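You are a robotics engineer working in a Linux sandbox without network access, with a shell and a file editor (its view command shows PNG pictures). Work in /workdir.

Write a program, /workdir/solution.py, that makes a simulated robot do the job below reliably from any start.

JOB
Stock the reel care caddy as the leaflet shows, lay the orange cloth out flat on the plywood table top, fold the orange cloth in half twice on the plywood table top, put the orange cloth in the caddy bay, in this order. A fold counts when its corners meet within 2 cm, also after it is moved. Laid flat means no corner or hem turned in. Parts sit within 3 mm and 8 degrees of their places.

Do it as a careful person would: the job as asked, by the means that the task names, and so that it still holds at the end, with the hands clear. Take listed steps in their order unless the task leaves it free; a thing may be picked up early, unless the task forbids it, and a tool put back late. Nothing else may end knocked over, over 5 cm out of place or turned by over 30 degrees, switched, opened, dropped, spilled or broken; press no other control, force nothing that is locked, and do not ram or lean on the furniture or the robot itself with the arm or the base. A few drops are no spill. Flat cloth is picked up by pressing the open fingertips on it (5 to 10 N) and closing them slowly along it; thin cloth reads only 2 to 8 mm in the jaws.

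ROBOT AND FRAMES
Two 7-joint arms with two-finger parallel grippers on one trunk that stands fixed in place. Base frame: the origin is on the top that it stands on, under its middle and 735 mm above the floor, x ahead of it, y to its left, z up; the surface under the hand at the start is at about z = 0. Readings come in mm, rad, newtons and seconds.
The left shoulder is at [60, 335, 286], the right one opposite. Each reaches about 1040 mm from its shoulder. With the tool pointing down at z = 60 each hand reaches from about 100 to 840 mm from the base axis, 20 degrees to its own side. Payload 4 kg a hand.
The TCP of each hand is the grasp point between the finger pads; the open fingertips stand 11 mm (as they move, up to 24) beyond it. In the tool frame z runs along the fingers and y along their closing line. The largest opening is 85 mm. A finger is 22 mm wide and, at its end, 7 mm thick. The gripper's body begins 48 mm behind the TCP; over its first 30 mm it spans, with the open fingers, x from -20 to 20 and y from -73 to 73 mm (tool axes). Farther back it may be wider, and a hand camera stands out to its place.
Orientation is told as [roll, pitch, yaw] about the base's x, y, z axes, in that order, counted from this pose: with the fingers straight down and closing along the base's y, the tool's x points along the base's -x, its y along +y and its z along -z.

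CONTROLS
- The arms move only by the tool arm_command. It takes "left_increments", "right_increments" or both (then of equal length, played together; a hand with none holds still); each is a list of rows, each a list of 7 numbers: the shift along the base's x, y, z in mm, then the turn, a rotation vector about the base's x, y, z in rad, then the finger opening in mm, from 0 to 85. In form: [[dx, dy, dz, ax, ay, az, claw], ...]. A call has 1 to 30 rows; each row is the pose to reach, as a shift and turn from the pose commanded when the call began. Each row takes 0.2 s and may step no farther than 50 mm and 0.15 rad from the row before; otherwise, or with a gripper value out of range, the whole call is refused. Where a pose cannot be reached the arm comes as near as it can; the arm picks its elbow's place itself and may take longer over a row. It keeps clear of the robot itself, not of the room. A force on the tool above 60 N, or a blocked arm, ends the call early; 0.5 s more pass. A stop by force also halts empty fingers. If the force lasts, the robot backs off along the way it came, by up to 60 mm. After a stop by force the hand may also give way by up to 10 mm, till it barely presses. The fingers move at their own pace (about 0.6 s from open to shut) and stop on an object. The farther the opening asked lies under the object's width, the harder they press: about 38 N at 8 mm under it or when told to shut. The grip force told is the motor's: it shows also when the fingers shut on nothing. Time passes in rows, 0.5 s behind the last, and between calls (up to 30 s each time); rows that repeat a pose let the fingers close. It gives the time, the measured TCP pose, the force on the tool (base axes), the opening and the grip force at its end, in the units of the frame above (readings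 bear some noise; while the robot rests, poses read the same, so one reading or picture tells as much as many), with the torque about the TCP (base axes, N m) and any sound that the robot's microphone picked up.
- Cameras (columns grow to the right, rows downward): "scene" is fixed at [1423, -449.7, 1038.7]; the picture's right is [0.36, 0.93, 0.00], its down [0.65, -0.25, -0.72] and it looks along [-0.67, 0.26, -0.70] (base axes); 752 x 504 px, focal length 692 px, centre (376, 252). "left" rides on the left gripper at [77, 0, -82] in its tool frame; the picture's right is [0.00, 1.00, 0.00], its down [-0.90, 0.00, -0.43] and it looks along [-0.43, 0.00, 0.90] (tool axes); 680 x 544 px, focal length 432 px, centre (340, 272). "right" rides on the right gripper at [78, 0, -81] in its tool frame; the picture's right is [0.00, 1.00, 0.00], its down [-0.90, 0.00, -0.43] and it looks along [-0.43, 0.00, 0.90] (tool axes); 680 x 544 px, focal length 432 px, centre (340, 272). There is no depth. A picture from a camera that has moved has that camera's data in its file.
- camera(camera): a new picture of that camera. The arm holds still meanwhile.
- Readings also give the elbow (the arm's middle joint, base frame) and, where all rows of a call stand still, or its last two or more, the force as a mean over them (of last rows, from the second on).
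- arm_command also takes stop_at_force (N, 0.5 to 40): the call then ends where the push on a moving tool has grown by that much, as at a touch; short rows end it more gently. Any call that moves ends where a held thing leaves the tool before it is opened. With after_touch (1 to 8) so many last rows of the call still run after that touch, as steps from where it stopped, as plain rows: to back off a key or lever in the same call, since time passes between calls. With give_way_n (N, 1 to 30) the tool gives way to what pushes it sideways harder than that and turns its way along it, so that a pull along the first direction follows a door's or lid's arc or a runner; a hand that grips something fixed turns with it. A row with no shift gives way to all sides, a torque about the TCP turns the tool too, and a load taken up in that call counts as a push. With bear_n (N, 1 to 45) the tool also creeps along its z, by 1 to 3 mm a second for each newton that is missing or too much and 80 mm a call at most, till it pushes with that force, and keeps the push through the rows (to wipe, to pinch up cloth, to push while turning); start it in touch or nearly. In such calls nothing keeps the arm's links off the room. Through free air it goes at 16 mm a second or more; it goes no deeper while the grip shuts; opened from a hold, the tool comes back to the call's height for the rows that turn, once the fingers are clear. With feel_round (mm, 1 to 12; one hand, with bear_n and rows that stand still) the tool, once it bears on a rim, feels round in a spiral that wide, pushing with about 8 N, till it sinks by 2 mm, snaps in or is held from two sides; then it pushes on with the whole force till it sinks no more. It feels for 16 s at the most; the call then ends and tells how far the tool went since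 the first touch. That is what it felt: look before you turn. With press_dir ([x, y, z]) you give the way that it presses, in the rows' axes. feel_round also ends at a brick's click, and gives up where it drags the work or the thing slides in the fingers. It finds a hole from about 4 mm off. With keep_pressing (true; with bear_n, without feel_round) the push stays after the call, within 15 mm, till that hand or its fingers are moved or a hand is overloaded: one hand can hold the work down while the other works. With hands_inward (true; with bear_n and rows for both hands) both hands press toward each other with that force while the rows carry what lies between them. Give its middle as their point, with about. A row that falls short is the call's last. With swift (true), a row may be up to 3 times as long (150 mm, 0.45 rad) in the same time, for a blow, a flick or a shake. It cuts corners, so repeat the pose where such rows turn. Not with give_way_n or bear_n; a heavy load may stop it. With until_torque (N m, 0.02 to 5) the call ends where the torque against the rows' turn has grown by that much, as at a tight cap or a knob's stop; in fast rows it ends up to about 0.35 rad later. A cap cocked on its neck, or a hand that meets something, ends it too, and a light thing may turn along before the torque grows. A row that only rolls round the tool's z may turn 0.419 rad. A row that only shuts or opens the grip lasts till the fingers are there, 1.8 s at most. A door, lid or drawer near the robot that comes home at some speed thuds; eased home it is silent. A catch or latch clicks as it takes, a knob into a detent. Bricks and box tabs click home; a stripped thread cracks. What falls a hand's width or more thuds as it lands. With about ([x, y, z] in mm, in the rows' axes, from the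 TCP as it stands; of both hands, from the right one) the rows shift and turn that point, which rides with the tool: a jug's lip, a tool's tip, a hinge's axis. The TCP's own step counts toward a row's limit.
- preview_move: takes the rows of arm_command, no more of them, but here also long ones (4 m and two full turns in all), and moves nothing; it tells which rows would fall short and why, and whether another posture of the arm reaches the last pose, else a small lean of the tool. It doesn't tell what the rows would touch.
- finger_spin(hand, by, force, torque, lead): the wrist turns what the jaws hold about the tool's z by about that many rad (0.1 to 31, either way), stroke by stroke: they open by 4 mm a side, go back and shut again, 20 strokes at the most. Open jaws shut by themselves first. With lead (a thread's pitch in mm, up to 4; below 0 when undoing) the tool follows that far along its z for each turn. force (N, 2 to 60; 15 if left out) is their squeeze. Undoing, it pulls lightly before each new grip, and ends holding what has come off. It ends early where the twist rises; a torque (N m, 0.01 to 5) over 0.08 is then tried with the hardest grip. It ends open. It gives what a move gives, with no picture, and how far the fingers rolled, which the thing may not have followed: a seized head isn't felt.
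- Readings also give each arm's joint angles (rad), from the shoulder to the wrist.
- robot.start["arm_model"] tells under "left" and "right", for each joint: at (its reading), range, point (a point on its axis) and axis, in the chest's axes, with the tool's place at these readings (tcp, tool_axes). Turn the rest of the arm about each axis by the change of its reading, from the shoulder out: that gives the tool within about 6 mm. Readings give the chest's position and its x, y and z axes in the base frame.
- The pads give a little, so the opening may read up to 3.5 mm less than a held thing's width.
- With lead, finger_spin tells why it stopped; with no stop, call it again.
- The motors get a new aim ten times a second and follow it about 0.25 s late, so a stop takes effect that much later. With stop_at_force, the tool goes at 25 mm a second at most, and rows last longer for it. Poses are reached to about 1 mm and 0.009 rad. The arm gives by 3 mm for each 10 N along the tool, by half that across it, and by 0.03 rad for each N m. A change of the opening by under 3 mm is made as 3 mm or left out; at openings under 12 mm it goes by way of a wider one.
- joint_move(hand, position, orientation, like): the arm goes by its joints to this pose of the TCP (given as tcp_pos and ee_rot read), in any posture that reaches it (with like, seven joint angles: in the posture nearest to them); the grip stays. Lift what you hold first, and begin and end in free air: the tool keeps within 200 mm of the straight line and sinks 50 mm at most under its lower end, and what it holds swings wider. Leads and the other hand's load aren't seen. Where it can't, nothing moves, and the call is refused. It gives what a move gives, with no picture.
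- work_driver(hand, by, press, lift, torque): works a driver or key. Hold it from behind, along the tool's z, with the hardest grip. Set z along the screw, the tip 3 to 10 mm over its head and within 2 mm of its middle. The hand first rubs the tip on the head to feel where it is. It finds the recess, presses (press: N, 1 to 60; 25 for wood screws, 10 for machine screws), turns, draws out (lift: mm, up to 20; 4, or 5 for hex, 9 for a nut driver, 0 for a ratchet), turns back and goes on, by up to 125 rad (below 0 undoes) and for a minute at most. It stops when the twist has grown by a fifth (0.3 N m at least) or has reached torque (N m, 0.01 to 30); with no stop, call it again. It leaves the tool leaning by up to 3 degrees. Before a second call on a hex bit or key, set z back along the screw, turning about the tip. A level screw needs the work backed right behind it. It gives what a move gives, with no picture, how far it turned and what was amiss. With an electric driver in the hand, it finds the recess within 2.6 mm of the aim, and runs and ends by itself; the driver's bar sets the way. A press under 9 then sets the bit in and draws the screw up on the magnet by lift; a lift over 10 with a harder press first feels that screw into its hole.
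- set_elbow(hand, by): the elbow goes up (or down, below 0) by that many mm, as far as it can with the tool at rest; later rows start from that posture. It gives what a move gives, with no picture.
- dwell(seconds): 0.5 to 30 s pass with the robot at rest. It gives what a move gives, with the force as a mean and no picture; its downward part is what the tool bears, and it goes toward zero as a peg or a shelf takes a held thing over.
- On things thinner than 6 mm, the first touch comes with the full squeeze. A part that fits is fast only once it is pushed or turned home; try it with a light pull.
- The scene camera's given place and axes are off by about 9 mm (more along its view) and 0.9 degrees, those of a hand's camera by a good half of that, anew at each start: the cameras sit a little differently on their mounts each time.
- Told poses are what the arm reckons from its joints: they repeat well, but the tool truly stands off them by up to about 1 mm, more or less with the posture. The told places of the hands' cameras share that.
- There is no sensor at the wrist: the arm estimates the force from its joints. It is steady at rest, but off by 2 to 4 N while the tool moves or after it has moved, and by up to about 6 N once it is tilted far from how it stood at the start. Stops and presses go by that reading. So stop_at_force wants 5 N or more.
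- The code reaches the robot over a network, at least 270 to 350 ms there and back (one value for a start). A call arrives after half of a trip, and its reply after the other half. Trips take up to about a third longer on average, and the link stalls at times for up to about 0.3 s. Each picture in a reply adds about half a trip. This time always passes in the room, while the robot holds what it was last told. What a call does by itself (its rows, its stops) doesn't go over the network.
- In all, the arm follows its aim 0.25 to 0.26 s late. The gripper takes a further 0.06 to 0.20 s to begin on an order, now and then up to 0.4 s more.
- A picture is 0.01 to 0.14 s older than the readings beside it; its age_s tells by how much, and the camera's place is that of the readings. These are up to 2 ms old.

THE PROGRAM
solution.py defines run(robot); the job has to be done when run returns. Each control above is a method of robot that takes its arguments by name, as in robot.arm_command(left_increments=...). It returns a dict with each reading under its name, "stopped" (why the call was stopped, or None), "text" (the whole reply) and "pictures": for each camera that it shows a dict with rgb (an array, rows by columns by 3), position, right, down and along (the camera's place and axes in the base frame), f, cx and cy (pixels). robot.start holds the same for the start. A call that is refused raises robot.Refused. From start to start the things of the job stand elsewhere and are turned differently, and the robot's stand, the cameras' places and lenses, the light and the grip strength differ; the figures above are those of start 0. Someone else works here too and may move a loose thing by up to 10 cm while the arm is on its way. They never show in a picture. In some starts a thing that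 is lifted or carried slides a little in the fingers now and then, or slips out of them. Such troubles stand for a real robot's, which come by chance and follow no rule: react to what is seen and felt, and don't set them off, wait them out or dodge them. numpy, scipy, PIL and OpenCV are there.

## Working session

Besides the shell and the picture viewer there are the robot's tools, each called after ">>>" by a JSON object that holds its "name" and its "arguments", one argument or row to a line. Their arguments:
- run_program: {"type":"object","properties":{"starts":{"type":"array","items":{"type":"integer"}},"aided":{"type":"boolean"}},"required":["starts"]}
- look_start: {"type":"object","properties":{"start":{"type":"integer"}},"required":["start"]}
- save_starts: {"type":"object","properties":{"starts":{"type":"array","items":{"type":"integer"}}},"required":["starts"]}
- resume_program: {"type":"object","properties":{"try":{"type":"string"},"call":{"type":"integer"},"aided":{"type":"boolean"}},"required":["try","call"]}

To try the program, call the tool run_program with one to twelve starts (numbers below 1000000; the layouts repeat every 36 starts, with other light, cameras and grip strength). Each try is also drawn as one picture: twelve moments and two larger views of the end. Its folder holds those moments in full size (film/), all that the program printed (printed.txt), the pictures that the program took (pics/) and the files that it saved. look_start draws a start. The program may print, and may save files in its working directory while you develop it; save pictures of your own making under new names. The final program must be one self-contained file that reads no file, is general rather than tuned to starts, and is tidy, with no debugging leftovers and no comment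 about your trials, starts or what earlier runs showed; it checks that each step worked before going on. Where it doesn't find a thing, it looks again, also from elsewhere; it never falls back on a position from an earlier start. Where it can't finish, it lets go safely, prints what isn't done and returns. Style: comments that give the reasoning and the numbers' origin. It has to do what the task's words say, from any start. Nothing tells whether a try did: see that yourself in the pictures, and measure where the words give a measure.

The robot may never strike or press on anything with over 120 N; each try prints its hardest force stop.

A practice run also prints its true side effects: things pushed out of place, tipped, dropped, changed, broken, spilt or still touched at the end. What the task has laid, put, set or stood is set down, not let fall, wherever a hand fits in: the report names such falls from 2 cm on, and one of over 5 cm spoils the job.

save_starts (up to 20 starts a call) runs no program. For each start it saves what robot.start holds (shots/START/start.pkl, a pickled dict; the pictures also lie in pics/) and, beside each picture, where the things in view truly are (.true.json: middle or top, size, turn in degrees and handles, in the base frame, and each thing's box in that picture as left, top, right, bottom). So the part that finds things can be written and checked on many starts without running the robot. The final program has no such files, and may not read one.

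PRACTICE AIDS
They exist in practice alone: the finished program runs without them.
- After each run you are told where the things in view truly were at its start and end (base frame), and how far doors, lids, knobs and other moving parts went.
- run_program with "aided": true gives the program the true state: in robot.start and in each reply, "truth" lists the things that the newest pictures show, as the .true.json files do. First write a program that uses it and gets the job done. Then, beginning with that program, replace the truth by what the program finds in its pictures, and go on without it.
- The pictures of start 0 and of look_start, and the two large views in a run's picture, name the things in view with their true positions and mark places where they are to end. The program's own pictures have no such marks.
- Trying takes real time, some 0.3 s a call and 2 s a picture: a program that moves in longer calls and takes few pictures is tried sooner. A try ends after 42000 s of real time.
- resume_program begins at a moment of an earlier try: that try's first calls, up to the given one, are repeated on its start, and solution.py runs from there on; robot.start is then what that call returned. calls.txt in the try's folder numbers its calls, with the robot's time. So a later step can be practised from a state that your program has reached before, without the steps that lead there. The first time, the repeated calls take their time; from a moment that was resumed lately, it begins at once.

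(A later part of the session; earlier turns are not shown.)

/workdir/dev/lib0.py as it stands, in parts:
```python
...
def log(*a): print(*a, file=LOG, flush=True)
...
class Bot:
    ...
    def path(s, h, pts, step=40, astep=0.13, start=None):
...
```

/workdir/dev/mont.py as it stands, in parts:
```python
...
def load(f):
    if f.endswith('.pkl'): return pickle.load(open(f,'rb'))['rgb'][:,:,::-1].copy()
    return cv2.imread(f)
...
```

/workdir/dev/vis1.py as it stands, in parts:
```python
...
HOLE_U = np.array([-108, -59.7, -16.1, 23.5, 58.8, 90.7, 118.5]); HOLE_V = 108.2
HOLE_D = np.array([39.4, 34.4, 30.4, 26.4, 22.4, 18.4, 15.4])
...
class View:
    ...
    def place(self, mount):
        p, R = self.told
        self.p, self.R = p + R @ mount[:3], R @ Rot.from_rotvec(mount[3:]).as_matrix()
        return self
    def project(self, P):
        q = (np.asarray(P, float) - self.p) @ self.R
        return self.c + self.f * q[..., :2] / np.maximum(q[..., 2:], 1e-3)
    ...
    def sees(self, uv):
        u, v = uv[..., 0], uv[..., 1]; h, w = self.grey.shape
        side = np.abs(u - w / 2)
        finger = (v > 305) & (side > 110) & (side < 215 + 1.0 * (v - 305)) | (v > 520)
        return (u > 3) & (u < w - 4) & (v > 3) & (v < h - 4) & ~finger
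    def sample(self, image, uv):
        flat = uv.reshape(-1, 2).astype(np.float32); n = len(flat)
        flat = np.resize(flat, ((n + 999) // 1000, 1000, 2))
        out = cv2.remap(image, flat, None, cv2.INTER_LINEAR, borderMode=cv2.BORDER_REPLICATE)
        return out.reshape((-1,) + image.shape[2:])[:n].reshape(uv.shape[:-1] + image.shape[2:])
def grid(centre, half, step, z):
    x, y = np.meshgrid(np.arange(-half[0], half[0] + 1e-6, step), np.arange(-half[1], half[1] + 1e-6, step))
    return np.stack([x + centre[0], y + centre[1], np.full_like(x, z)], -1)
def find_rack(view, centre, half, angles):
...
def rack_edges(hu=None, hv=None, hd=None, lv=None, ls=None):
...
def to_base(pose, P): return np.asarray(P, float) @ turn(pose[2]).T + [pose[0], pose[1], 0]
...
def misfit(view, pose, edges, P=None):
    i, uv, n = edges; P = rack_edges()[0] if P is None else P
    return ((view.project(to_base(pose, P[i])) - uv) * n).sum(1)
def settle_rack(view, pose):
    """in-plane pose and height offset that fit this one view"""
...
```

View /workdir/tmp/v.jpg

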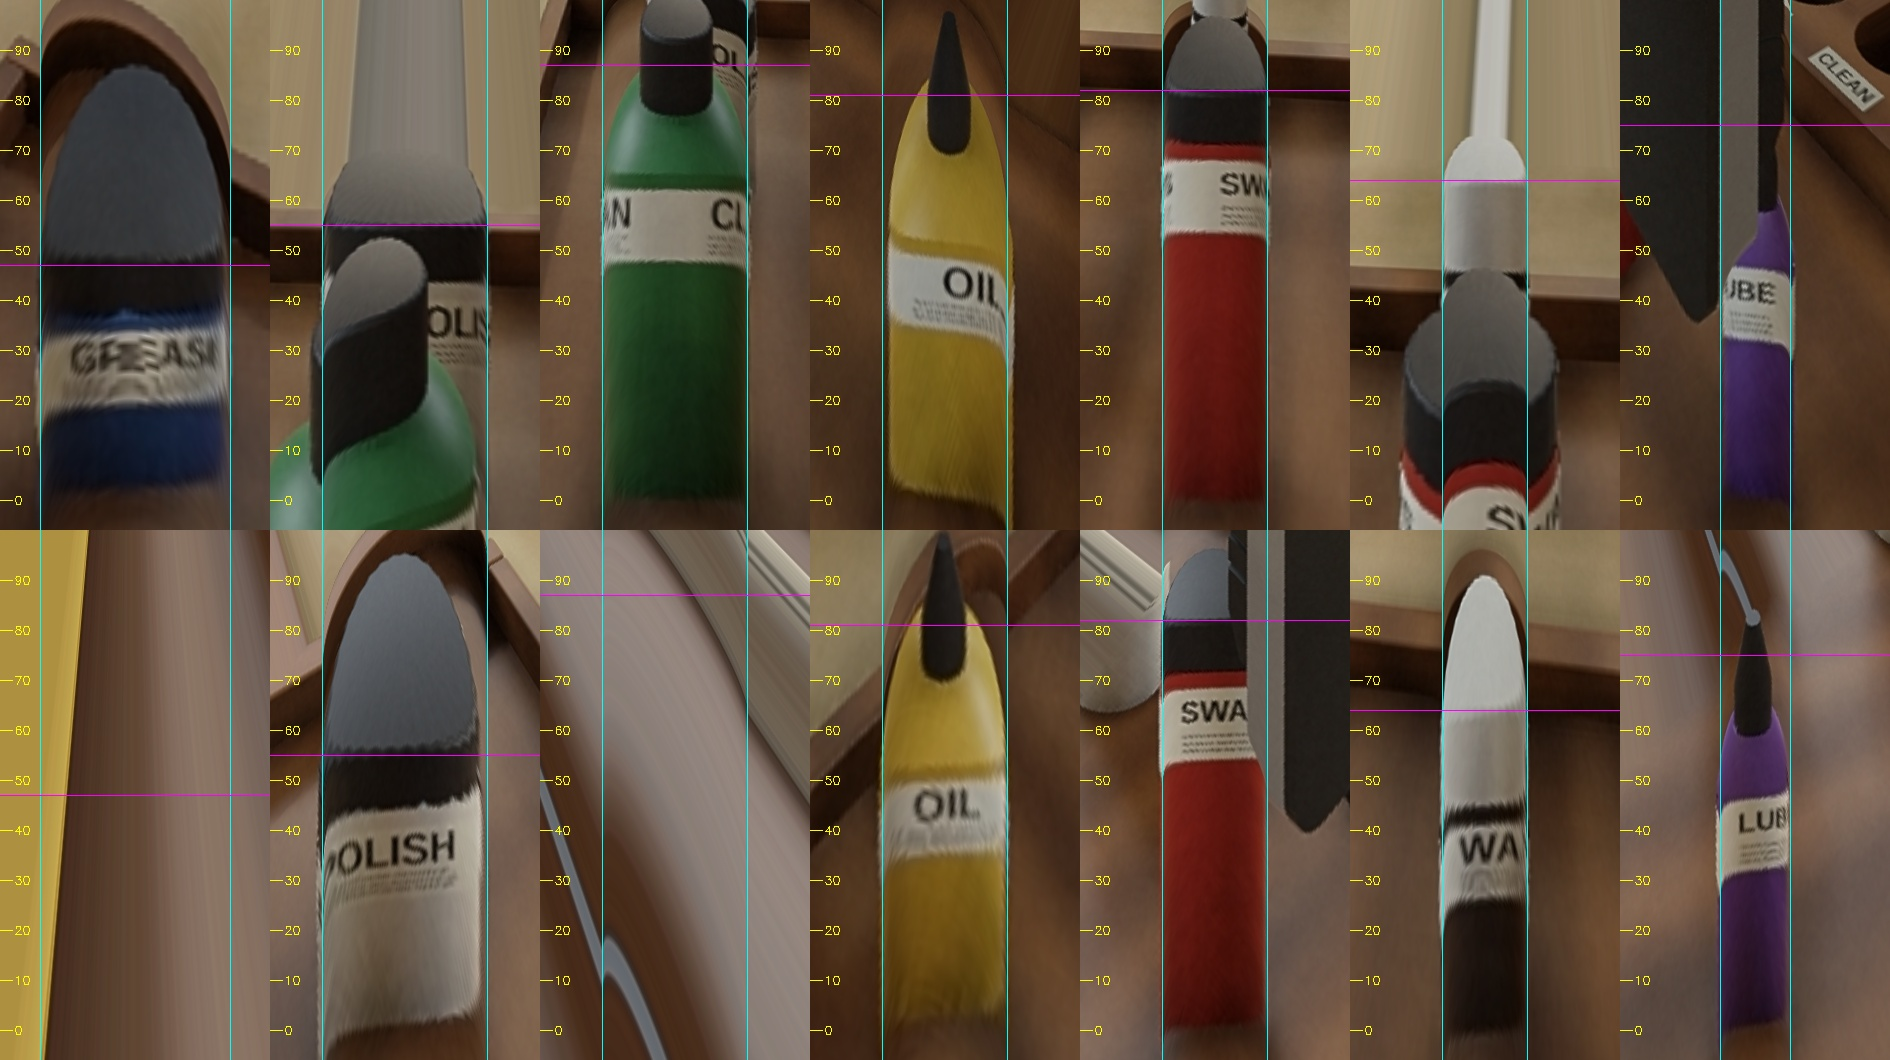

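```bash
cd /workdir; cat > dev/t4.py <<'EOF'
import sys; sys.path.insert(0,'dev')
import vis1
from vis1 import *
import pickle
np.set_printoptions(precision=2,suppress=True,linewidth=170)
vis1.HOLE_U[:]=[-107,-59,-15.5,24,59.5,91,119]; vis1.HOLE_D[:]=[39,34,30,26,22,18,15]; vis1.HOLE_V=108.0
truth={1:(313.2,-103.6,-np.pi/4),3:(445,-2,0),5:(395,-2,0),31:(277.8,-209.7,-np.pi/4),34:(445,-2,0)}
C=[((70,-75),18.5,[('blue',3,17),('label',21,32),('cap',39,45)],47),((-70,-75),16,[('white',3,40),('cap',47,53)],55),((0,-78),14,[('green',3,45)],0),((95,10),12,[('yellow',3,33)],0),((-32,8),10,[('red',3,50)],82),((-95,5),8,[('wax',3,23),('white',47,62)],0),((32,12),6.5,[('purple',3,28)],0)]
P=rack_edges()[0]; acc={}; cal={}
for s in truth:
    for h in 'rl':
        vs=[]
        names=[h+n for n in ('ov','c0','c1','c2')]
        if (h=='r')==(s not in (1,31)): names+=['h0','h4']
        for n in names:
            v=View(pickle.load(open(f'runs/007_start{s}/{n}.pkl','rb')))
            sc2,p2=find_rack(v,to_base(truth[s],[0,105,0]),175,truth[s][2]+np.radians([-2,0,2]))
            x,e,q=settle_rack(v,p2); vs.append((v,e))
        o=least_squares(lambda z:np.concatenate([misfit(v.place(z[3:9]),z[:3],e,P) for v,e in vs]),np.r_[truth[s],np.zeros(6)],loss='soft_l1',f_scale=.5,x_scale='jac')
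        cal[s,h]=o.x
        for v,e in vs[1:4]:
            v.place(o.x[3:]); pose=o.x[:3]
            L=to_base(pose,np.concatenate([grid((u,82),(11,3.5),1,28).reshape(-1,3) for u in HOLE_U])); uv=v.project(L); c=v.sample(v.log,uv[v.sees(uv)]); wh=np.median(c[c.mean(1)>np.percentile(c.mean(1),60)],0)
            def add(name,Q):
                uv=v.project(Q).reshape(-1,2); uv=uv[v.sees(uv)]
                if len(uv)>5: c=v.sample(v.log,uv)-wh; acc.setdefault(name,[]).append(np.column_stack([c[:,0]-c[:,1],c[:,1]-c[:,2],c.mean(1)]))
            if v is vs[2][0]: print(s,h,np.exp(wh))
            for (c,r,bands,top) in C:
                b=to_base(pose,[*c,8]); d=v.p-b; a=np.arctan2(d[1],d[0])+np.linspace(-.8,.8,7)
                if top: add('captop',grid(b,(r*.6,r*.6),2,8+top))
                if np.hypot(*d[:2])<70: continue
                for n,z0,z1 in bands: add(n,np.array([[b+[r*np.cos(t),r*np.sin(t),z] for t in a] for z in np.linspace(z0,z1,6)]))
            add('floor',to_base(pose,grid((0,50),(110,8),4,8))); add('floor',to_base(pose,grid((0,-35),(110,4),4,8))); add('table',to_base(pose,grid((190,0),(20,100),5,0)))
pickle.dump(cal,open('tmp/cal007.pkl','wb'))
for n,a in acc.items(): print(n,np.percentile(np.vstack(a),[10,50,90],axis=0).T.tolist().__repr__() and np.percentile(np.vstack(a),[10,50,90],axis=0).T.ravel())
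EOF
python3 dev/t4.py
```

```text
1 r [199.38 187.09 163.  ]
1 l [209.59 196.38 174.15]
3 r [175.83 159.75 143.07]
3 l [187.26 177.53 160.12]
5 r [201.78 194.86 181.54]
5 l [206.3  196.32 178.79]
31 r [197.51 190.29 167.59]
31 l [207.94 202.8  179.7 ]
34 r [180.68 176.27 163.03]
34 l [204.03 189.6  172.96]
captop [-0.05 -0.03 -0.   -0.13 -0.1  -0.06 -1.21 -0.95 -0.71]
blue [-0.27 -0.04  0.09 -0.53 -0.38 -0.06 -1.8  -1.48 -0.78]
label [ 0.01  0.06  0.1  -0.08  0.03  0.13 -0.8  -0.53 -0.36]
cap [ 0.06  0.13  0.2  -0.1   0.02  0.12 -2.09 -1.85 -1.5 ]
green [-0.51 -0.34 -0.09  0.43  0.56  0.64 -1.81 -1.52 -1.11]
yellow [ 0.16  0.29  0.34  0.33  1.    1.14 -1.2  -0.97 -0.5 ]
red [ 0.56  1.04  1.17  0.14  0.27  0.38 -1.7  -1.41 -0.84]
wax [ 0.18  0.29  0.38  0.08  0.17  0.28 -2.35 -2.04 -1.42]
white [ 0.    0.05  0.13 -0.02  0.04  0.12 -0.71 -0.38 -0.09]
purple [ 0.27  0.53  0.58 -0.75 -0.55 -0.24 -1.52 -1.3  -0.93]
floor [ 0.28  0.36  0.42  0.22  0.33  0.41 -1.23 -1.03 -0.78]
table [ 0.11  0.13  0.14  0.2   0.26  0.31 -0.45 -0.37 -0.29]
```

```bash
mkdir -p /workdir/src; cd /workdir; cat > src/10_head.py <<'EOF'
"""Stock the reel care caddy, spread the orange cloth, fold it twice and lay it in the bay.

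Lengths are in mm and angles in rad unless a name says degrees. Caddy coordinates are
(u, v, z): from the caddy's middle, u along the rack toward its smallest hole, v toward
the rack and the leaflet behind it, z up from the table.
"""
import itertools
from collections import namedtuple

import cv2
import numpy as np
from scipy.ndimage import gaussian_filter1d
from scipy.optimize import least_squares
from scipy.spatial.transform import Rotation as Rot

UP = np.array([0.0, 0.0, 1.0])
HANDS = ("left", "right")


class Trouble(Exception):
    """A step can't be finished; the text says what is missing."""


def unit(v):
    v = np.asarray(v, float)
    return v / np.maximum(np.linalg.norm(v, axis=-1, keepdims=True), 1e-9)


def dist(a, b):
    return float(np.linalg.norm(np.asarray(a, float) - np.asarray(b, float)))


def at(p, z):
    """The point over p at the height z."""
    return np.array([p[0], p[1], z], float)


def heading(v):
    return float(np.arctan2(v[1], v[0]))


def toward(angle):
    return np.array([np.cos(angle), np.sin(angle), 0.0])


def wrap(angle, period=2 * np.pi):
    return (angle + period / 2) % period - period / 2


def turn(angle):
    c, s = np.cos(angle), np.sin(angle)
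    return np.array([[c, -s, 0.0], [s, c, 0.0], [0.0, 0.0, 1.0]])


def to_base(pose, points):
    """Points of a frame that lies at pose (x, y, yaw) on the table, in the base frame."""
    return np.asarray(points, float) @ turn(pose[2]).T + at(pose, 0)


def from_base(pose, points):
    return (np.asarray(points, float) - at(pose, 0)) @ turn(pose[2])


def grid(centre, half, step, z):
    """Level grid of points: rows run along y, columns along x."""
    x, y = np.meshgrid(*(np.arange(-h, h + step / 2, step) for h in half))
    return np.stack([x + centre[0], y + centre[1], np.full(x.shape, float(z))], -1)


EOF
cat > src/20_view.py <<'EOF'
# ---------------------------------------------------------------------------- pictures

class View:
    """One picture of a hand camera. mount (shift, turn) corrects the camera's told place."""

    def __init__(self, picture, mount):
        self.rgb, self.f = picture["rgb"], picture["f"]
        self.middle = np.array([picture["cx"], picture["cy"]]) - 0.5
        axes = np.column_stack([picture[k] for k in ("right", "down", "along")])
        self.told = np.array(picture["position"], float), Rot.from_matrix(axes).as_matrix()
        self.place(mount)
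        # In logarithms, light and colour cast are offsets and drop out of differences.
        self.log = np.log(cv2.GaussianBlur(self.rgb.astype(np.float32), (0, 0), 0.8) + 6)
        self.grey = self.log.mean(2)

    def place(self, mount):
        p, R = self.told
        self.p, self.R = p + R @ mount[:3], R @ Rot.from_rotvec(mount[3:]).as_matrix()
        return self

    def project(self, points):
        q = (np.asarray(points, float) - self.p) @ self.R
        return self.middle + self.f * q[..., :2] / np.maximum(q[..., 2:], 1e-3)

    def on_level(self, pixels, z):
        """Where the rays through these pixels meet the level z."""
        flat = (np.asarray(pixels, float) - self.middle) / self.f
        ray = np.concatenate([flat, np.ones(flat.shape[:-1] + (1,))], -1) @ self.R.T
        return self.p + ray * (z - self.p[2]) / ray[..., 2:]

    def sees(self, pixels):
        """False outside the picture and behind the wide-open fingers and the palm."""
        u, v = pixels[..., 0], pixels[..., 1]
        height, width = self.grey.shape
        side, low = np.abs(u - self.middle[0]) / self.f, (v - self.middle[1]) / self.f
        fingers = (low > 0.07) & (side > 0.24) & (side < 0.43 + low) | (low > 0.56)
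        return (u > 3) & (u < width - 4) & (v > 3) & (v < height - 4) & ~fingers

    def sample(self, image, pixels):
        flat = pixels.reshape(-1, 2).astype(np.float32)
        rows = np.resize(flat, (len(flat) // 1000 + 1, 1000, 2))   # remap wants a table
        out = cv2.remap(image, rows, None, cv2.INTER_LINEAR, borderMode=cv2.BORDER_REPLICATE)
        out = out.reshape((-1,) + image.shape[2:])[:len(flat)]
        return out.reshape(pixels.shape[:-1] + image.shape[2:])

    def tones(self, reference):
        """Red over green, green over blue and brightness, each against a reference colour."""
        r, g, b = cv2.split(self.log - reference.astype(np.float32))
        return cv2.merge([r - g, g - b, (r + g + b) / 3])


EOF
cat > src/30_caddy.py <<'EOF'
# --------------------------------------------------------------------------- the caddy

# The caddy's build, measured on calibrated pictures of it.
CADDY_HALF = np.array([139.0, 135.0])
BAY_MIDDLE, BAY_HALF, BAY_Z = np.array([0.0, -26.0]), np.array([131.0, 101.0]), 8.0
RACK_V, RACK_HALF_WIDTH, RACK_Z = 105.0, 30.0, 28.0
HOLE_U = np.array([-107.0, -59.0, -15.5, 24.0, 59.5, 91.0, 119.0])
HOLE_D = np.array([39.0, 34.0, 30.0, 26.0, 22.0, 18.0, 15.0])
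HOLE_V, HOLE_Z = 108.0, 8.0
LABEL_V, LABEL_HALF = 82.0, np.array([12.75, 4.8])


def rack_edges():
    """Points on the holes' rims and the labels' borders, with normals from dark to light."""
    ring = np.array([toward(a)[:2] for a in np.arange(24) * np.pi / 12])
    points, normals = [], []
    for u, d in zip(HOLE_U, HOLE_D):
        points += list([u, HOLE_V] + ring * d / 2)
        normals += list(ring)
        for s in (-1, 1):
            points += [[u + 4.5 * k, LABEL_V + s * LABEL_HALF[1]] for k in range(-2, 3)]
            points += [[u + s * LABEL_HALF[0], LABEL_V + 2.5 * k] for k in (-1, 1)]
            normals += [[0, -s]] * 5 + [[-s, 0]] * 2
    return np.array([at(p, RACK_Z) for p in points]), np.array([at(n, 0) for n in normals])


RACK_POINTS, RACK_NORMALS = rack_edges()


def find_rack(view, centre, half, angles):
    """Match dark holes beside white labels in a top view; gives (correlation, caddy pose)."""
    step = 2.5
    ground = grid(centre, (half, half), step, RACK_Z)
    pixels = view.project(ground)
    top = view.sample(view.grey, pixels)
    top = (top - cv2.GaussianBlur(top, (0, 0), 20 / step)) * view.sees(pixels)
    patch = grid((0, 0), (140, 140), step, 0)
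    best = -1.0, None
    for angle in angles:
        u, v, _ = np.moveaxis(patch @ turn(angle) + [0, RACK_V, 0], -1, 0)
        du = np.abs(u[..., None] - HOLE_U)
        holes = (np.hypot(du, v[..., None] - HOLE_V) < HOLE_D / 2).any(-1)
        labels = (du < LABEL_HALF[0]).any(-1) & (np.abs(v - LABEL_V) < LABEL_HALF[1])
        rack = (np.abs(u) < CADDY_HALF[0] - 2) & (np.abs(v - RACK_V) < RACK_HALF_WIDTH - 2)
        pattern = labels * 1.0 - holes
        pattern = ((pattern - pattern[rack].mean()) * rack).astype(np.float32)
        match = cv2.matchTemplate(top, pattern, cv2.TM_CCORR)
        energy = cv2.matchTemplate(top * top, rack.astype(np.float32), cv2.TM_CCORR)
        score = match / np.sqrt((np.abs(energy) + 0.01 * rack.sum()) * (pattern ** 2).sum())
        j, i = np.unravel_index(score.argmax(), score.shape)
        if score[j, i] > best[0]:
            middle = ground[j + len(patch) // 2, i + len(patch) // 2] - turn(angle)[:, 1] * RACK_V
            best = score[j, i], np.array([middle[0], middle[1], wrap(angle)])
    return best


def measure_rack(view, pose, reach):
    """The steepest step within reach of each rack edge: (indices, pixels, pixel normals)."""
    def pixels_of(offsets):
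        return view.project(to_base(pose, RACK_POINTS + offsets))

    pixels = pixels_of(0)
    across = pixels_of(RACK_NORMALS) - pixels
    normal = unit((pixels_of(np.cross(UP, RACK_NORMALS)) - pixels)[:, ::-1] * [1, -1])
    normal *= np.sign((normal * across).sum(1))[:, None]
    steps = np.linspace(-1, 1, 41) * max(2.5, reach * np.linalg.norm(across, axis=1).mean())
    pitch = steps[1] - steps[0]
    profile = np.exp(view.sample(view.grey, pixels[:, None] + steps[:, None] * normal[:, None]))
    slope = gaussian_filter1d(profile, 0.6 / pitch, axis=1, order=1, mode="nearest") / pitch
    peak = slope.argmax(1)
    good = (peak % 40 > 0) & view.sees(pixels) & (slope.max(1) > 0.05 * profile.mean(1))
    a, b, c = (slope[np.arange(len(peak)), np.clip(peak + k, 0, 40)] for k in (-1, 0, 1))
    offset = steps[peak] + pitch * 0.5 * (a - c) / np.minimum(a - 2 * b + c, -1e-9)
    return np.flatnonzero(good), (pixels + offset[:, None] * normal)[good], normal[good]


def rack_misfit(view, pose, edges):
    index, pixels, normal = edges
    return ((view.project(to_base(pose, RACK_POINTS[index])) - pixels) * normal).sum(1)


def fit_rack(view, pose, free_height=False):
    """Refine the pose on one picture; gives (share of edges that fit, pose, edges).

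    free_height lets the camera's height give, as it must before the camera is calibrated.
    """
    place, x = view.p, np.append(pose, 0.0)

    def misfit(x):
        view.p = place + UP * x[3] * free_height
        return np.append(rack_misfit(view, x, edges), 0.01 * x[3])

    share = 0.0
    for reach in (4.0, 2.5, 1.2):
        edges = measure_rack(view, x, reach)
        if len(edges[0]) < 30:
            share = 0.0
            break
        x = least_squares(misfit, x, loss="soft_l1", f_scale=0.5, x_scale=[1, 1, 0.01, 1]).x
        share = (np.abs(misfit(x)) < 1).sum() / len(RACK_POINTS)
    view.p = place
    return share, x[:3], edges


def fit_mount(sightings, pose):
    """The caddy's pose and the camera's mount that explain all (view, edges) at once."""
    spread = np.array([8, 8, 12, 0.015, 0.015, 0.015])   # how far a mount is told to be off

    def misfit(x):
        errors = [rack_misfit(view.place(x[3:]), x, edges) for view, edges in sightings]
        return np.concatenate(errors + [x[3:] / spread])

    x = least_squares(misfit, np.append(pose, np.zeros(6)), loss="soft_l1", f_scale=0.5,
                      x_scale="jac").x
    worst = max(np.median(np.abs(rack_misfit(view.place(x[3:]), x, edges)))
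                for view, edges in sightings)
    return x[:3], x[3:], worst


def label_white(view, pose):
    """The colour of the rack's labels in this picture: the reference for all other colours."""
    spots = np.concatenate([grid((u, LABEL_V), (11, 3.5), 1, RACK_Z) for u in HOLE_U])
    pixels = view.project(to_base(pose, spots))
    colours = view.sample(view.log, pixels)[view.sees(pixels)]
    bright = colours.mean(1)
    return np.median(colours[bright >= np.percentile(bright, 70)], 0)


EOF
cat > src/40_parts.py <<'EOF'
# ---------------------------------------------------------------------- the containers

# Mean and spread of each paint in View.tones against the labels' white. The flat top of
# a black cap mirrors the ceiling and looks grey ("lid").
PAINTS = {
    "blue": ((-0.15, -0.45, -1.5), (0.20, 0.17, 0.55)),
    "green": ((-0.40, 0.55, -1.4), (0.22, 0.20, 0.55)),
    "yellow": ((0.27, 1.00, -0.8), (0.15, 0.28, 0.55)),
    "red": ((1.05, 0.28, -1.4), (0.27, 0.20, 0.55)),
    "purple": ((0.50, -0.58, -1.2), (0.20, 0.25, 0.55)),
    "white": ((0.04, 0.03, -0.35), (0.10, 0.12, 0.40)),
    "black": ((0.14, 0.06, -1.95), (0.18, 0.18, 0.45)),
    "lid": ((-0.03, -0.10, -1.05), (0.10, 0.11, 0.50)),
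}

# bands: (height of the upper end, radius there, paint), from the foot up.
Part = namedtuple("Part", "name hole radius bands")


def container(name, hole, radius, paint, label, shoulder, neck, height, cap="black"):
    """A round container with a 15 mm label; neck is (height, radius) where the cap begins."""
    bands = [(label, radius, paint), (label + 15, radius, "white"), (shoulder, radius, paint)]
    if neck:
        bands.append((neck[0], neck[1], paint))
    bands.append((height, neck[2] if neck else radius, cap))
    return Part(name, hole, radius, bands)


# In the leaflet's order: step 2 the two jars, step 3 the two bottles, step 4 the three
# tubes. The holes shrink along the rack, each 2 mm wider than its container.
PARTS = [
    container("grease jar", 0, 18.5, "blue", 19, 37, None, 47),
    container("polish jar", 1, 16.0, "white", 27, 45, None, 55),
    container("cleaner bottle", 2, 14.0, "green", 47.5, 65, (72, 7.0, 7.0), 87),
    container("reel oil bottle", 3, 12.0, "yellow", 35, 52, (59, 4.5, 1.3), 81),
    container("swab tube", 4, 10.0, "red", 54, 72, None, 82),
    container("wax stick", 5, 8.0, "black", 26, 44, None, 64, cap="white"),
    container("graphite tube", 6, 6.5, "purple", 31, 49, (55, 3.5, 1.3), 75),
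]

# Where a container is: the middle of its foot, its axis, and how well the picture agrees.
Sighting = namedtuple("Sighting", "foot axis score")


def height_of(part):
    return part.bands[-1][0]


def sections(part):
    """(lower height, lower radius, upper height, upper radius, paint) of each band."""
    low = (0.0, part.radius)
    for z, r, paint in part.bands:
        yield (*low, z, r, paint)
        low = z, r


def facing(axis, sight):
    """Two unit vectors across the axis: toward the camera and to the side of that."""
    front = unit(sight - axis * (sight @ axis) + 1e-6 * np.cross(axis, [1, 2, 3]))
    return front, np.cross(axis, front)


def skin(part, axis, sight):
    """Surface points (from the foot) that face a camera in the direction sight, by paint."""
    front, side = facing(axis, sight)
    around = np.array([np.cos(a) * front + np.sin(a) * side for a in np.linspace(-1.1, 1.1, 7)])
    patches = {}
    for z0, r0, z1, r1, paint in sections(part):
        for t in np.arange(2.0, z1 - z0 - 0.9, 5.0) / (z1 - z0):
            patches.setdefault(paint, []).append(axis * (z0 + t * (z1 - z0))
                                                 + around * (r0 + t * (r1 - r0)))
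    z, r, paint = part.bands[-1]
    if r > 5 and sight @ axis > 0.5:
        disc = np.concatenate([around * 0.8, around * -0.8, around[::3] * 0.3]) * r + axis * z
        patches.setdefault("lid" if paint == "black" else paint, []).append(disc)
    return {paint: np.concatenate(rows) for paint, rows in patches.items()}


def contours(part, axis, sight):
    """Points and tangents (from the foot) of the outline and of the borders between bands."""
    front, side = facing(axis, sight)
    points, tangents = [], []

    def arc(z, r, angles):
        for a in angles:
            points.append(axis * z + r * (np.cos(a) * front + np.sin(a) * side))
            tangents.append(np.cos(a) * side - np.sin(a) * front)

    for z0, r0, z1, r1, paint in sections(part):
        if r0 == part.radius:
            arc(z0, r0, np.linspace(-1.3, 1.3, 13))
        if r0 == r1:
            for z, s in itertools.product(np.arange(z0 + 1.5, z1, 3.0), (-1, 1)):
                points.append(axis * z + s * side * (r0 + 0.2))
                tangents.append(axis)
    z, r, _ = part.bands[-1]
    if r > 5:
        arc(z, r, np.arange(36) * np.pi / 18)
    return np.array(points), np.array(tangents)


def paint_maps(view, white):
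    """For each paint, how much each pixel looks like it (0 to 1)."""
    tones = view.tones(white)
    return {name: np.exp(-0.5 * (((tones - np.float32(mean)) / np.float32(spread)) ** 2).sum(2))
            for name, (mean, spread) in PAINTS.items()}


def likeness(view, maps, part, feet, axis):
    """How well the container's paints match at each of these feet; all paints count alike."""
    scores = np.zeros(len(feet))
    sights = unit(view.p - feet - axis * height_of(part) / 2)
    groups = np.unique(np.round(sights * 5), axis=0, return_inverse=True)[1].ravel()
    for group in np.unique(groups):   # feet seen from much the same side share their points
        members = groups == group
        shares = []
        for paint, points in skin(part, axis, unit(sights[members].mean(0))).items():
            pixels = view.project(feet[members, None] + points)
            shares.append((view.sample(maps[paint], pixels) * view.sees(pixels)).mean(1))
        scores[members] = np.prod(np.array(shares) + 0.03, axis=0) ** (1 / len(shares))
    return scores


def sharpen(view, part, foot, axis):
    """Shift the foot on its level till the container's contours lie on the picture's edges."""
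    slopes = [cv2.Sobel(view.log, cv2.CV_32F, *order) / 8 for order in ((1, 0), (0, 1))]
    for half, step in ((4.0, 0.5), (0.6, 0.1)):
        points, tangents = contours(part, axis, unit(view.p - foot - axis * height_of(part) / 2))
        along = unit(view.project(foot + points + tangents) - view.project(foot + points))
        feet = grid(foot, (half, half), step, foot[2]).reshape(-1, 3)
        pixels = view.project(feet[:, None] + points)
        across = (view.sample(slopes[0], pixels) * along[:, 1:]
                  - view.sample(slopes[1], pixels) * along[:, :1])
        strength = np.sqrt(np.linalg.norm(across, axis=-1)) * view.sees(pixels)
        foot = feet[strength.sum(1).argmax()]
    return foot


def floor_under(pose, points):
    """Height of what a container rests on there; NaN on the caddy's walls and its rack."""
    local = from_base(pose, points)[..., :2]
    floor = np.where((np.abs(local) < CADDY_HALF).all(-1), np.nan, 0.0)
    return np.where((np.abs(local - BAY_MIDDLE) < BAY_HALF).all(-1), BAY_Z, floor)


def find_standing(view, maps, part, pose, centre, half):
    """The best place for the container upright in the bay or on the table round centre."""
    feet = grid(centre, (half, half), 3.0, 0).reshape(-1, 3)
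    feet[:, 2] = floor_under(pose, feet)
    feet = feet[~np.isnan(feet[:, 2])]
    foot = sharpen(view, part, feet[likeness(view, maps, part, feet, UP).argmax()], UP)
    return Sighting(foot, UP, likeness(view, maps, part, foot[None], UP)[0])


EOF
cat > dev/t5.py <<'EOF'
import glob,pickle,time
for f in sorted(glob.glob('src/[1-4]*.py')): exec(open(f).read())
np.set_printoptions(precision=2,suppress=True,linewidth=170)
cal=pickle.load(open('tmp/cal007.pkl','rb'))
TR=np.array([(70,-75),(-70,-75),(0,-78),(95,10),(-32,8),(-95,5),(32,12)])
for (s,h),x in cal.items():
    if (h=='r')!=(s not in (1,31)): continue
    pose=x[:3]; white=None
    for n in [h+'c1','h0','h1','h2','h3']:
        v=View(pickle.load(open(f'runs/007_start{s}/{n}.pkl','rb')),x[3:])
        if n!='h1': white=label_white(v,pose)
        t=time.time(); maps=paint_maps(v,white); o=''
        for k,p in enumerate(PARTS):
            if n in('h1','h2','h3') and k!={'h1':0,'h2':5,'h3':6}[n]: continue
            r=find_standing(v,maps,p,pose,pose,150); e=from_base(pose,r.foot)[:2]-TR[k]
            o+=' %s %.2f (%.1f,%.1f)'%(p.name[:3],r.score,*e)
        print(s,n,'%.1fs'%(time.time()-t),o)
EOF
python3 dev/t5.py
```

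```text
1 lc1 0.6s  gre 0.43 (-0.4,0.5) pol 0.67 (0.2,-0.5) cle 0.64 (1.2,0.1) ree 0.16 (-151.8,-78.5) swa 0.47 (1.2,-0.8) wax 0.43 (-0.2,-0.5) gra 0.18 (-85.0,-84.3)
1 h0 0.7s  gre 0.06 (-1.5,3.6) pol 0.66 (0.5,-0.1) cle 0.10 (3.1,4.5) ree 0.20 (-153.9,-74.9) swa 0.47 (1.2,-0.4) wax 0.53 (-0.0,-0.2) gra 0.20 (29.6,-74.1)
1 h1 0.2s  gre 0.47 (1.4,-0.7)
1 h2 0.2s  wax 0.51 (0.5,-0.6)
1 h3 0.2s  gra 0.60 (1.2,-0.4)
3 rc1 0.6s  gre 0.63 (0.2,0.5) pol 0.74 (-0.2,-0.3) cle 0.27 (-55.2,26.5) ree 0.56 (-0.4,1.1) swa 0.59 (0.4,0.3) wax 0.48 (-0.3,-0.1) gra 0.62 (-0.0,0.5)
3 h0 0.6s  gre 0.31 (-144.3,-4.5) pol 0.78 (0.5,0.0) cle 0.68 (0.3,0.8) ree 0.15 (-156.5,-75.7) swa 0.52 (1.1,0.2) wax 0.55 (0.2,-0.0) gra 0.20 (-85.6,-85.7)
3 h1 0.2s  gre 0.64 (1.4,0.5)
3 h2 0.2s  wax 0.55 (0.5,0.1)
3 h3 0.2s  gra 0.72 (1.1,-0.3)
5 rc1 0.6s  gre 0.58 (0.6,0.5) pol 0.74 (0.2,-0.7) cle 0.28 (-54.8,26.9) ree 0.13 (-2.6,4.8) swa 0.62 (1.0,-0.2) wax 0.55 (-0.0,-0.2) gra 0.54 (-0.6,0.6)
5 h0 0.6s  gre 0.29 (-144.8,-4.0) pol 0.71 (0.5,-0.0) cle 0.63 (1.1,0.7) ree 0.13 (-153.1,-80.6) swa 0.47 (1.0,-0.4) wax 0.57 (-0.0,-0.1) gra 0.17 (-85.0,-85.6)
5 h1 0.2s  gre 0.45 (0.9,0.1)
5 h2 0.2s  wax 0.58 (0.3,0.1)
5 h3 0.2s  gra 0.55 (0.7,-0.1)
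31 lc1 0.6s  gre 0.49 (1.2,0.5) pol 0.69 (1.2,-0.7) cle 0.65 (0.7,0.6) ree 0.10 (-2.3,2.4) swa 0.49 (1.5,-0.4) wax 0.47 (0.8,-0.3) gra 0.20 (2.4,0.3)
31 h0 0.7s  gre 0.28 (-144.6,-4.2) pol 0.67 (0.7,0.2) cle 0.10 (2.9,5.2) ree 0.22 (-150.4,-78.4) swa 0.47 (1.4,0.1) wax 0.58 (0.3,-0.1) gra 0.20 (-84.2,-85.0)
31 h1 0.2s  gre 0.53 (1.6,0.1)
31 h2 0.2s  wax 0.57 (0.7,0.2)
31 h3 0.2s  gra 0.55 (1.3,-0.3)
34 rc1 0.6s  gre 0.64 (0.6,0.7) pol 0.71 (0.2,-0.3) cle 0.27 (-54.8,27.6) ree 0.59 (-0.2,1.2) swa 0.64 (0.8,0.4) wax 0.47 (-0.1,0.2) gra 0.64 (0.3,0.8)
34 h0 0.6s  gre 0.31 (-145.1,-4.0) pol 0.77 (0.5,-0.1) cle 0.69 (0.5,0.7) ree 0.13 (-156.0,-77.7) swa 0.55 (1.2,-0.1) wax 0.58 (0.2,0.0) gra 0.11 (-90.5,-81.8)
34 h1 0.2s  gre 0.66 (1.5,0.5)
34 h2 0.2s  wax 0.55 (0.5,-0.4)
34 h3 0.2s  gra 0.75 (1.4,-0.1)
```

```bash
cd /workdir; cat > dev/t6.py <<'EOF'
import glob,pickle,time,os
for f in sorted(glob.glob('src/[1-4]*.py')): exec(open(f).read())
np.set_printoptions(precision=2,suppress=True,linewidth=170)
cal=pickle.load(open('tmp/cal007.pkl','rb'))
TR=np.array([(70,-75),(-70,-75),(0,-78),(95,10),(-32,8),(-95,5),(32,12)],float)
ims=[]
for k,p in enumerate(PARTS):
  rows=[]
  for (s,h),x in cal.items():
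    pose=x[:3]
    for n in [h+'c0',h+'c1',h+'c2']+(['h0','h1','h2','h3','h4'] if (h=='r')==(s not in (1,31)) else []):
        v=View(pickle.load(open(f'runs/007_start{s}/{n}.pkl','rb')),x[3:])
        b=to_base(pose,[*TR[k],8]); d=unit(v.p-b-UP*30)
        if d[2]>0.95 or not v.sees(v.project(np.array([b,b+UP*height_of(p)]))).all(): continue
        f=sharpen(v,p,b,UP); e=f-b; hd=unit(at(d,0))
        rows.append([*(e@turn(pose[2]))[:2],*(hd@turn(pose[2]))[:2],e@hd,np.hypot(*d[:2])/d[2]])
        if s==3 and n=={0:'h1',1:'h2',2:'h3',3:'h1',4:'h3',5:'h2',6:'h3'}[k] or s==3 and k==2 and n=='h1':
            im=cv2.resize(v.rgb[:,:,::-1],None,fx=4,fy=4,interpolation=cv2.INTER_CUBIC)
            uv=(v.project(f+contours(p,UP,d)[0])+.5)*4-.5
            for q in uv: cv2.circle(im,tuple(int(round(t)) for t in q),1,(255,0,255),-1)
            c=uv.mean(0).astype(int); im=cv2.copyMakeBorder(im,400,400,400,400,0); ims.append(im[c[1]+100:c[1]+700,c[0]+150:c[0]+650])
  r=np.array(rows); r=r[np.hypot(r[:,0],r[:,1])<3]
  A=np.zeros((2*len(r),4)); A[0::2,0]=1; A[1::2,1]=1; A[0::2,2]=r[:,2]; A[1::2,2]=r[:,3]; A[0::2,3]=r[:,2]*r[:,5]; A[1::2,3]=r[:,3]*r[:,5]
  sol=np.linalg.lstsq(A[:,[0,1,3]],r[:,:2].ravel(),rcond=None)[0]
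  print(p.name,len(r),'offset',sol[:2],'z too high by',sol[2],'rms',(A[:,[0,1,3]]@sol-r[:,:2].ravel()).std())
ims+= [ims[0]*0]*(8-len(ims))
cv2.imwrite('tmp/v.jpg',np.vstack([np.hstack(ims[:4]),np.hstack(ims[4:8])]))
EOF
python3 dev/t6.py
```

```text
grease jar 26 offset [ 0.74 -0.08] z too high by 0.9840947049619788 rms 0.32792763793943985
polish jar 28 offset [ 0.36 -0.42] z too high by 0.6719933794152583 rms 0.3101098453011997
cleaner bottle 18 offset [0.68 0.27] z too high by 0.02535558210011618 rms 0.3146635260256944
reel oil bottle 18 offset [0.59 0.11] z too high by 3.0531867213822137 rms 0.30009000338286507
swab tube 19 offset [0.5  0.01] z too high by 0.8772506182440474 rms 0.3167544586563042
wax stick 34 offset [ 0.51 -0.08] z too high by -0.8132736081214815 rms 0.2619994025707308
graphite tube 18 offset [ 0.42 -0.24] z too high by 1.244309803849952 rms 0.29291236125016284
```

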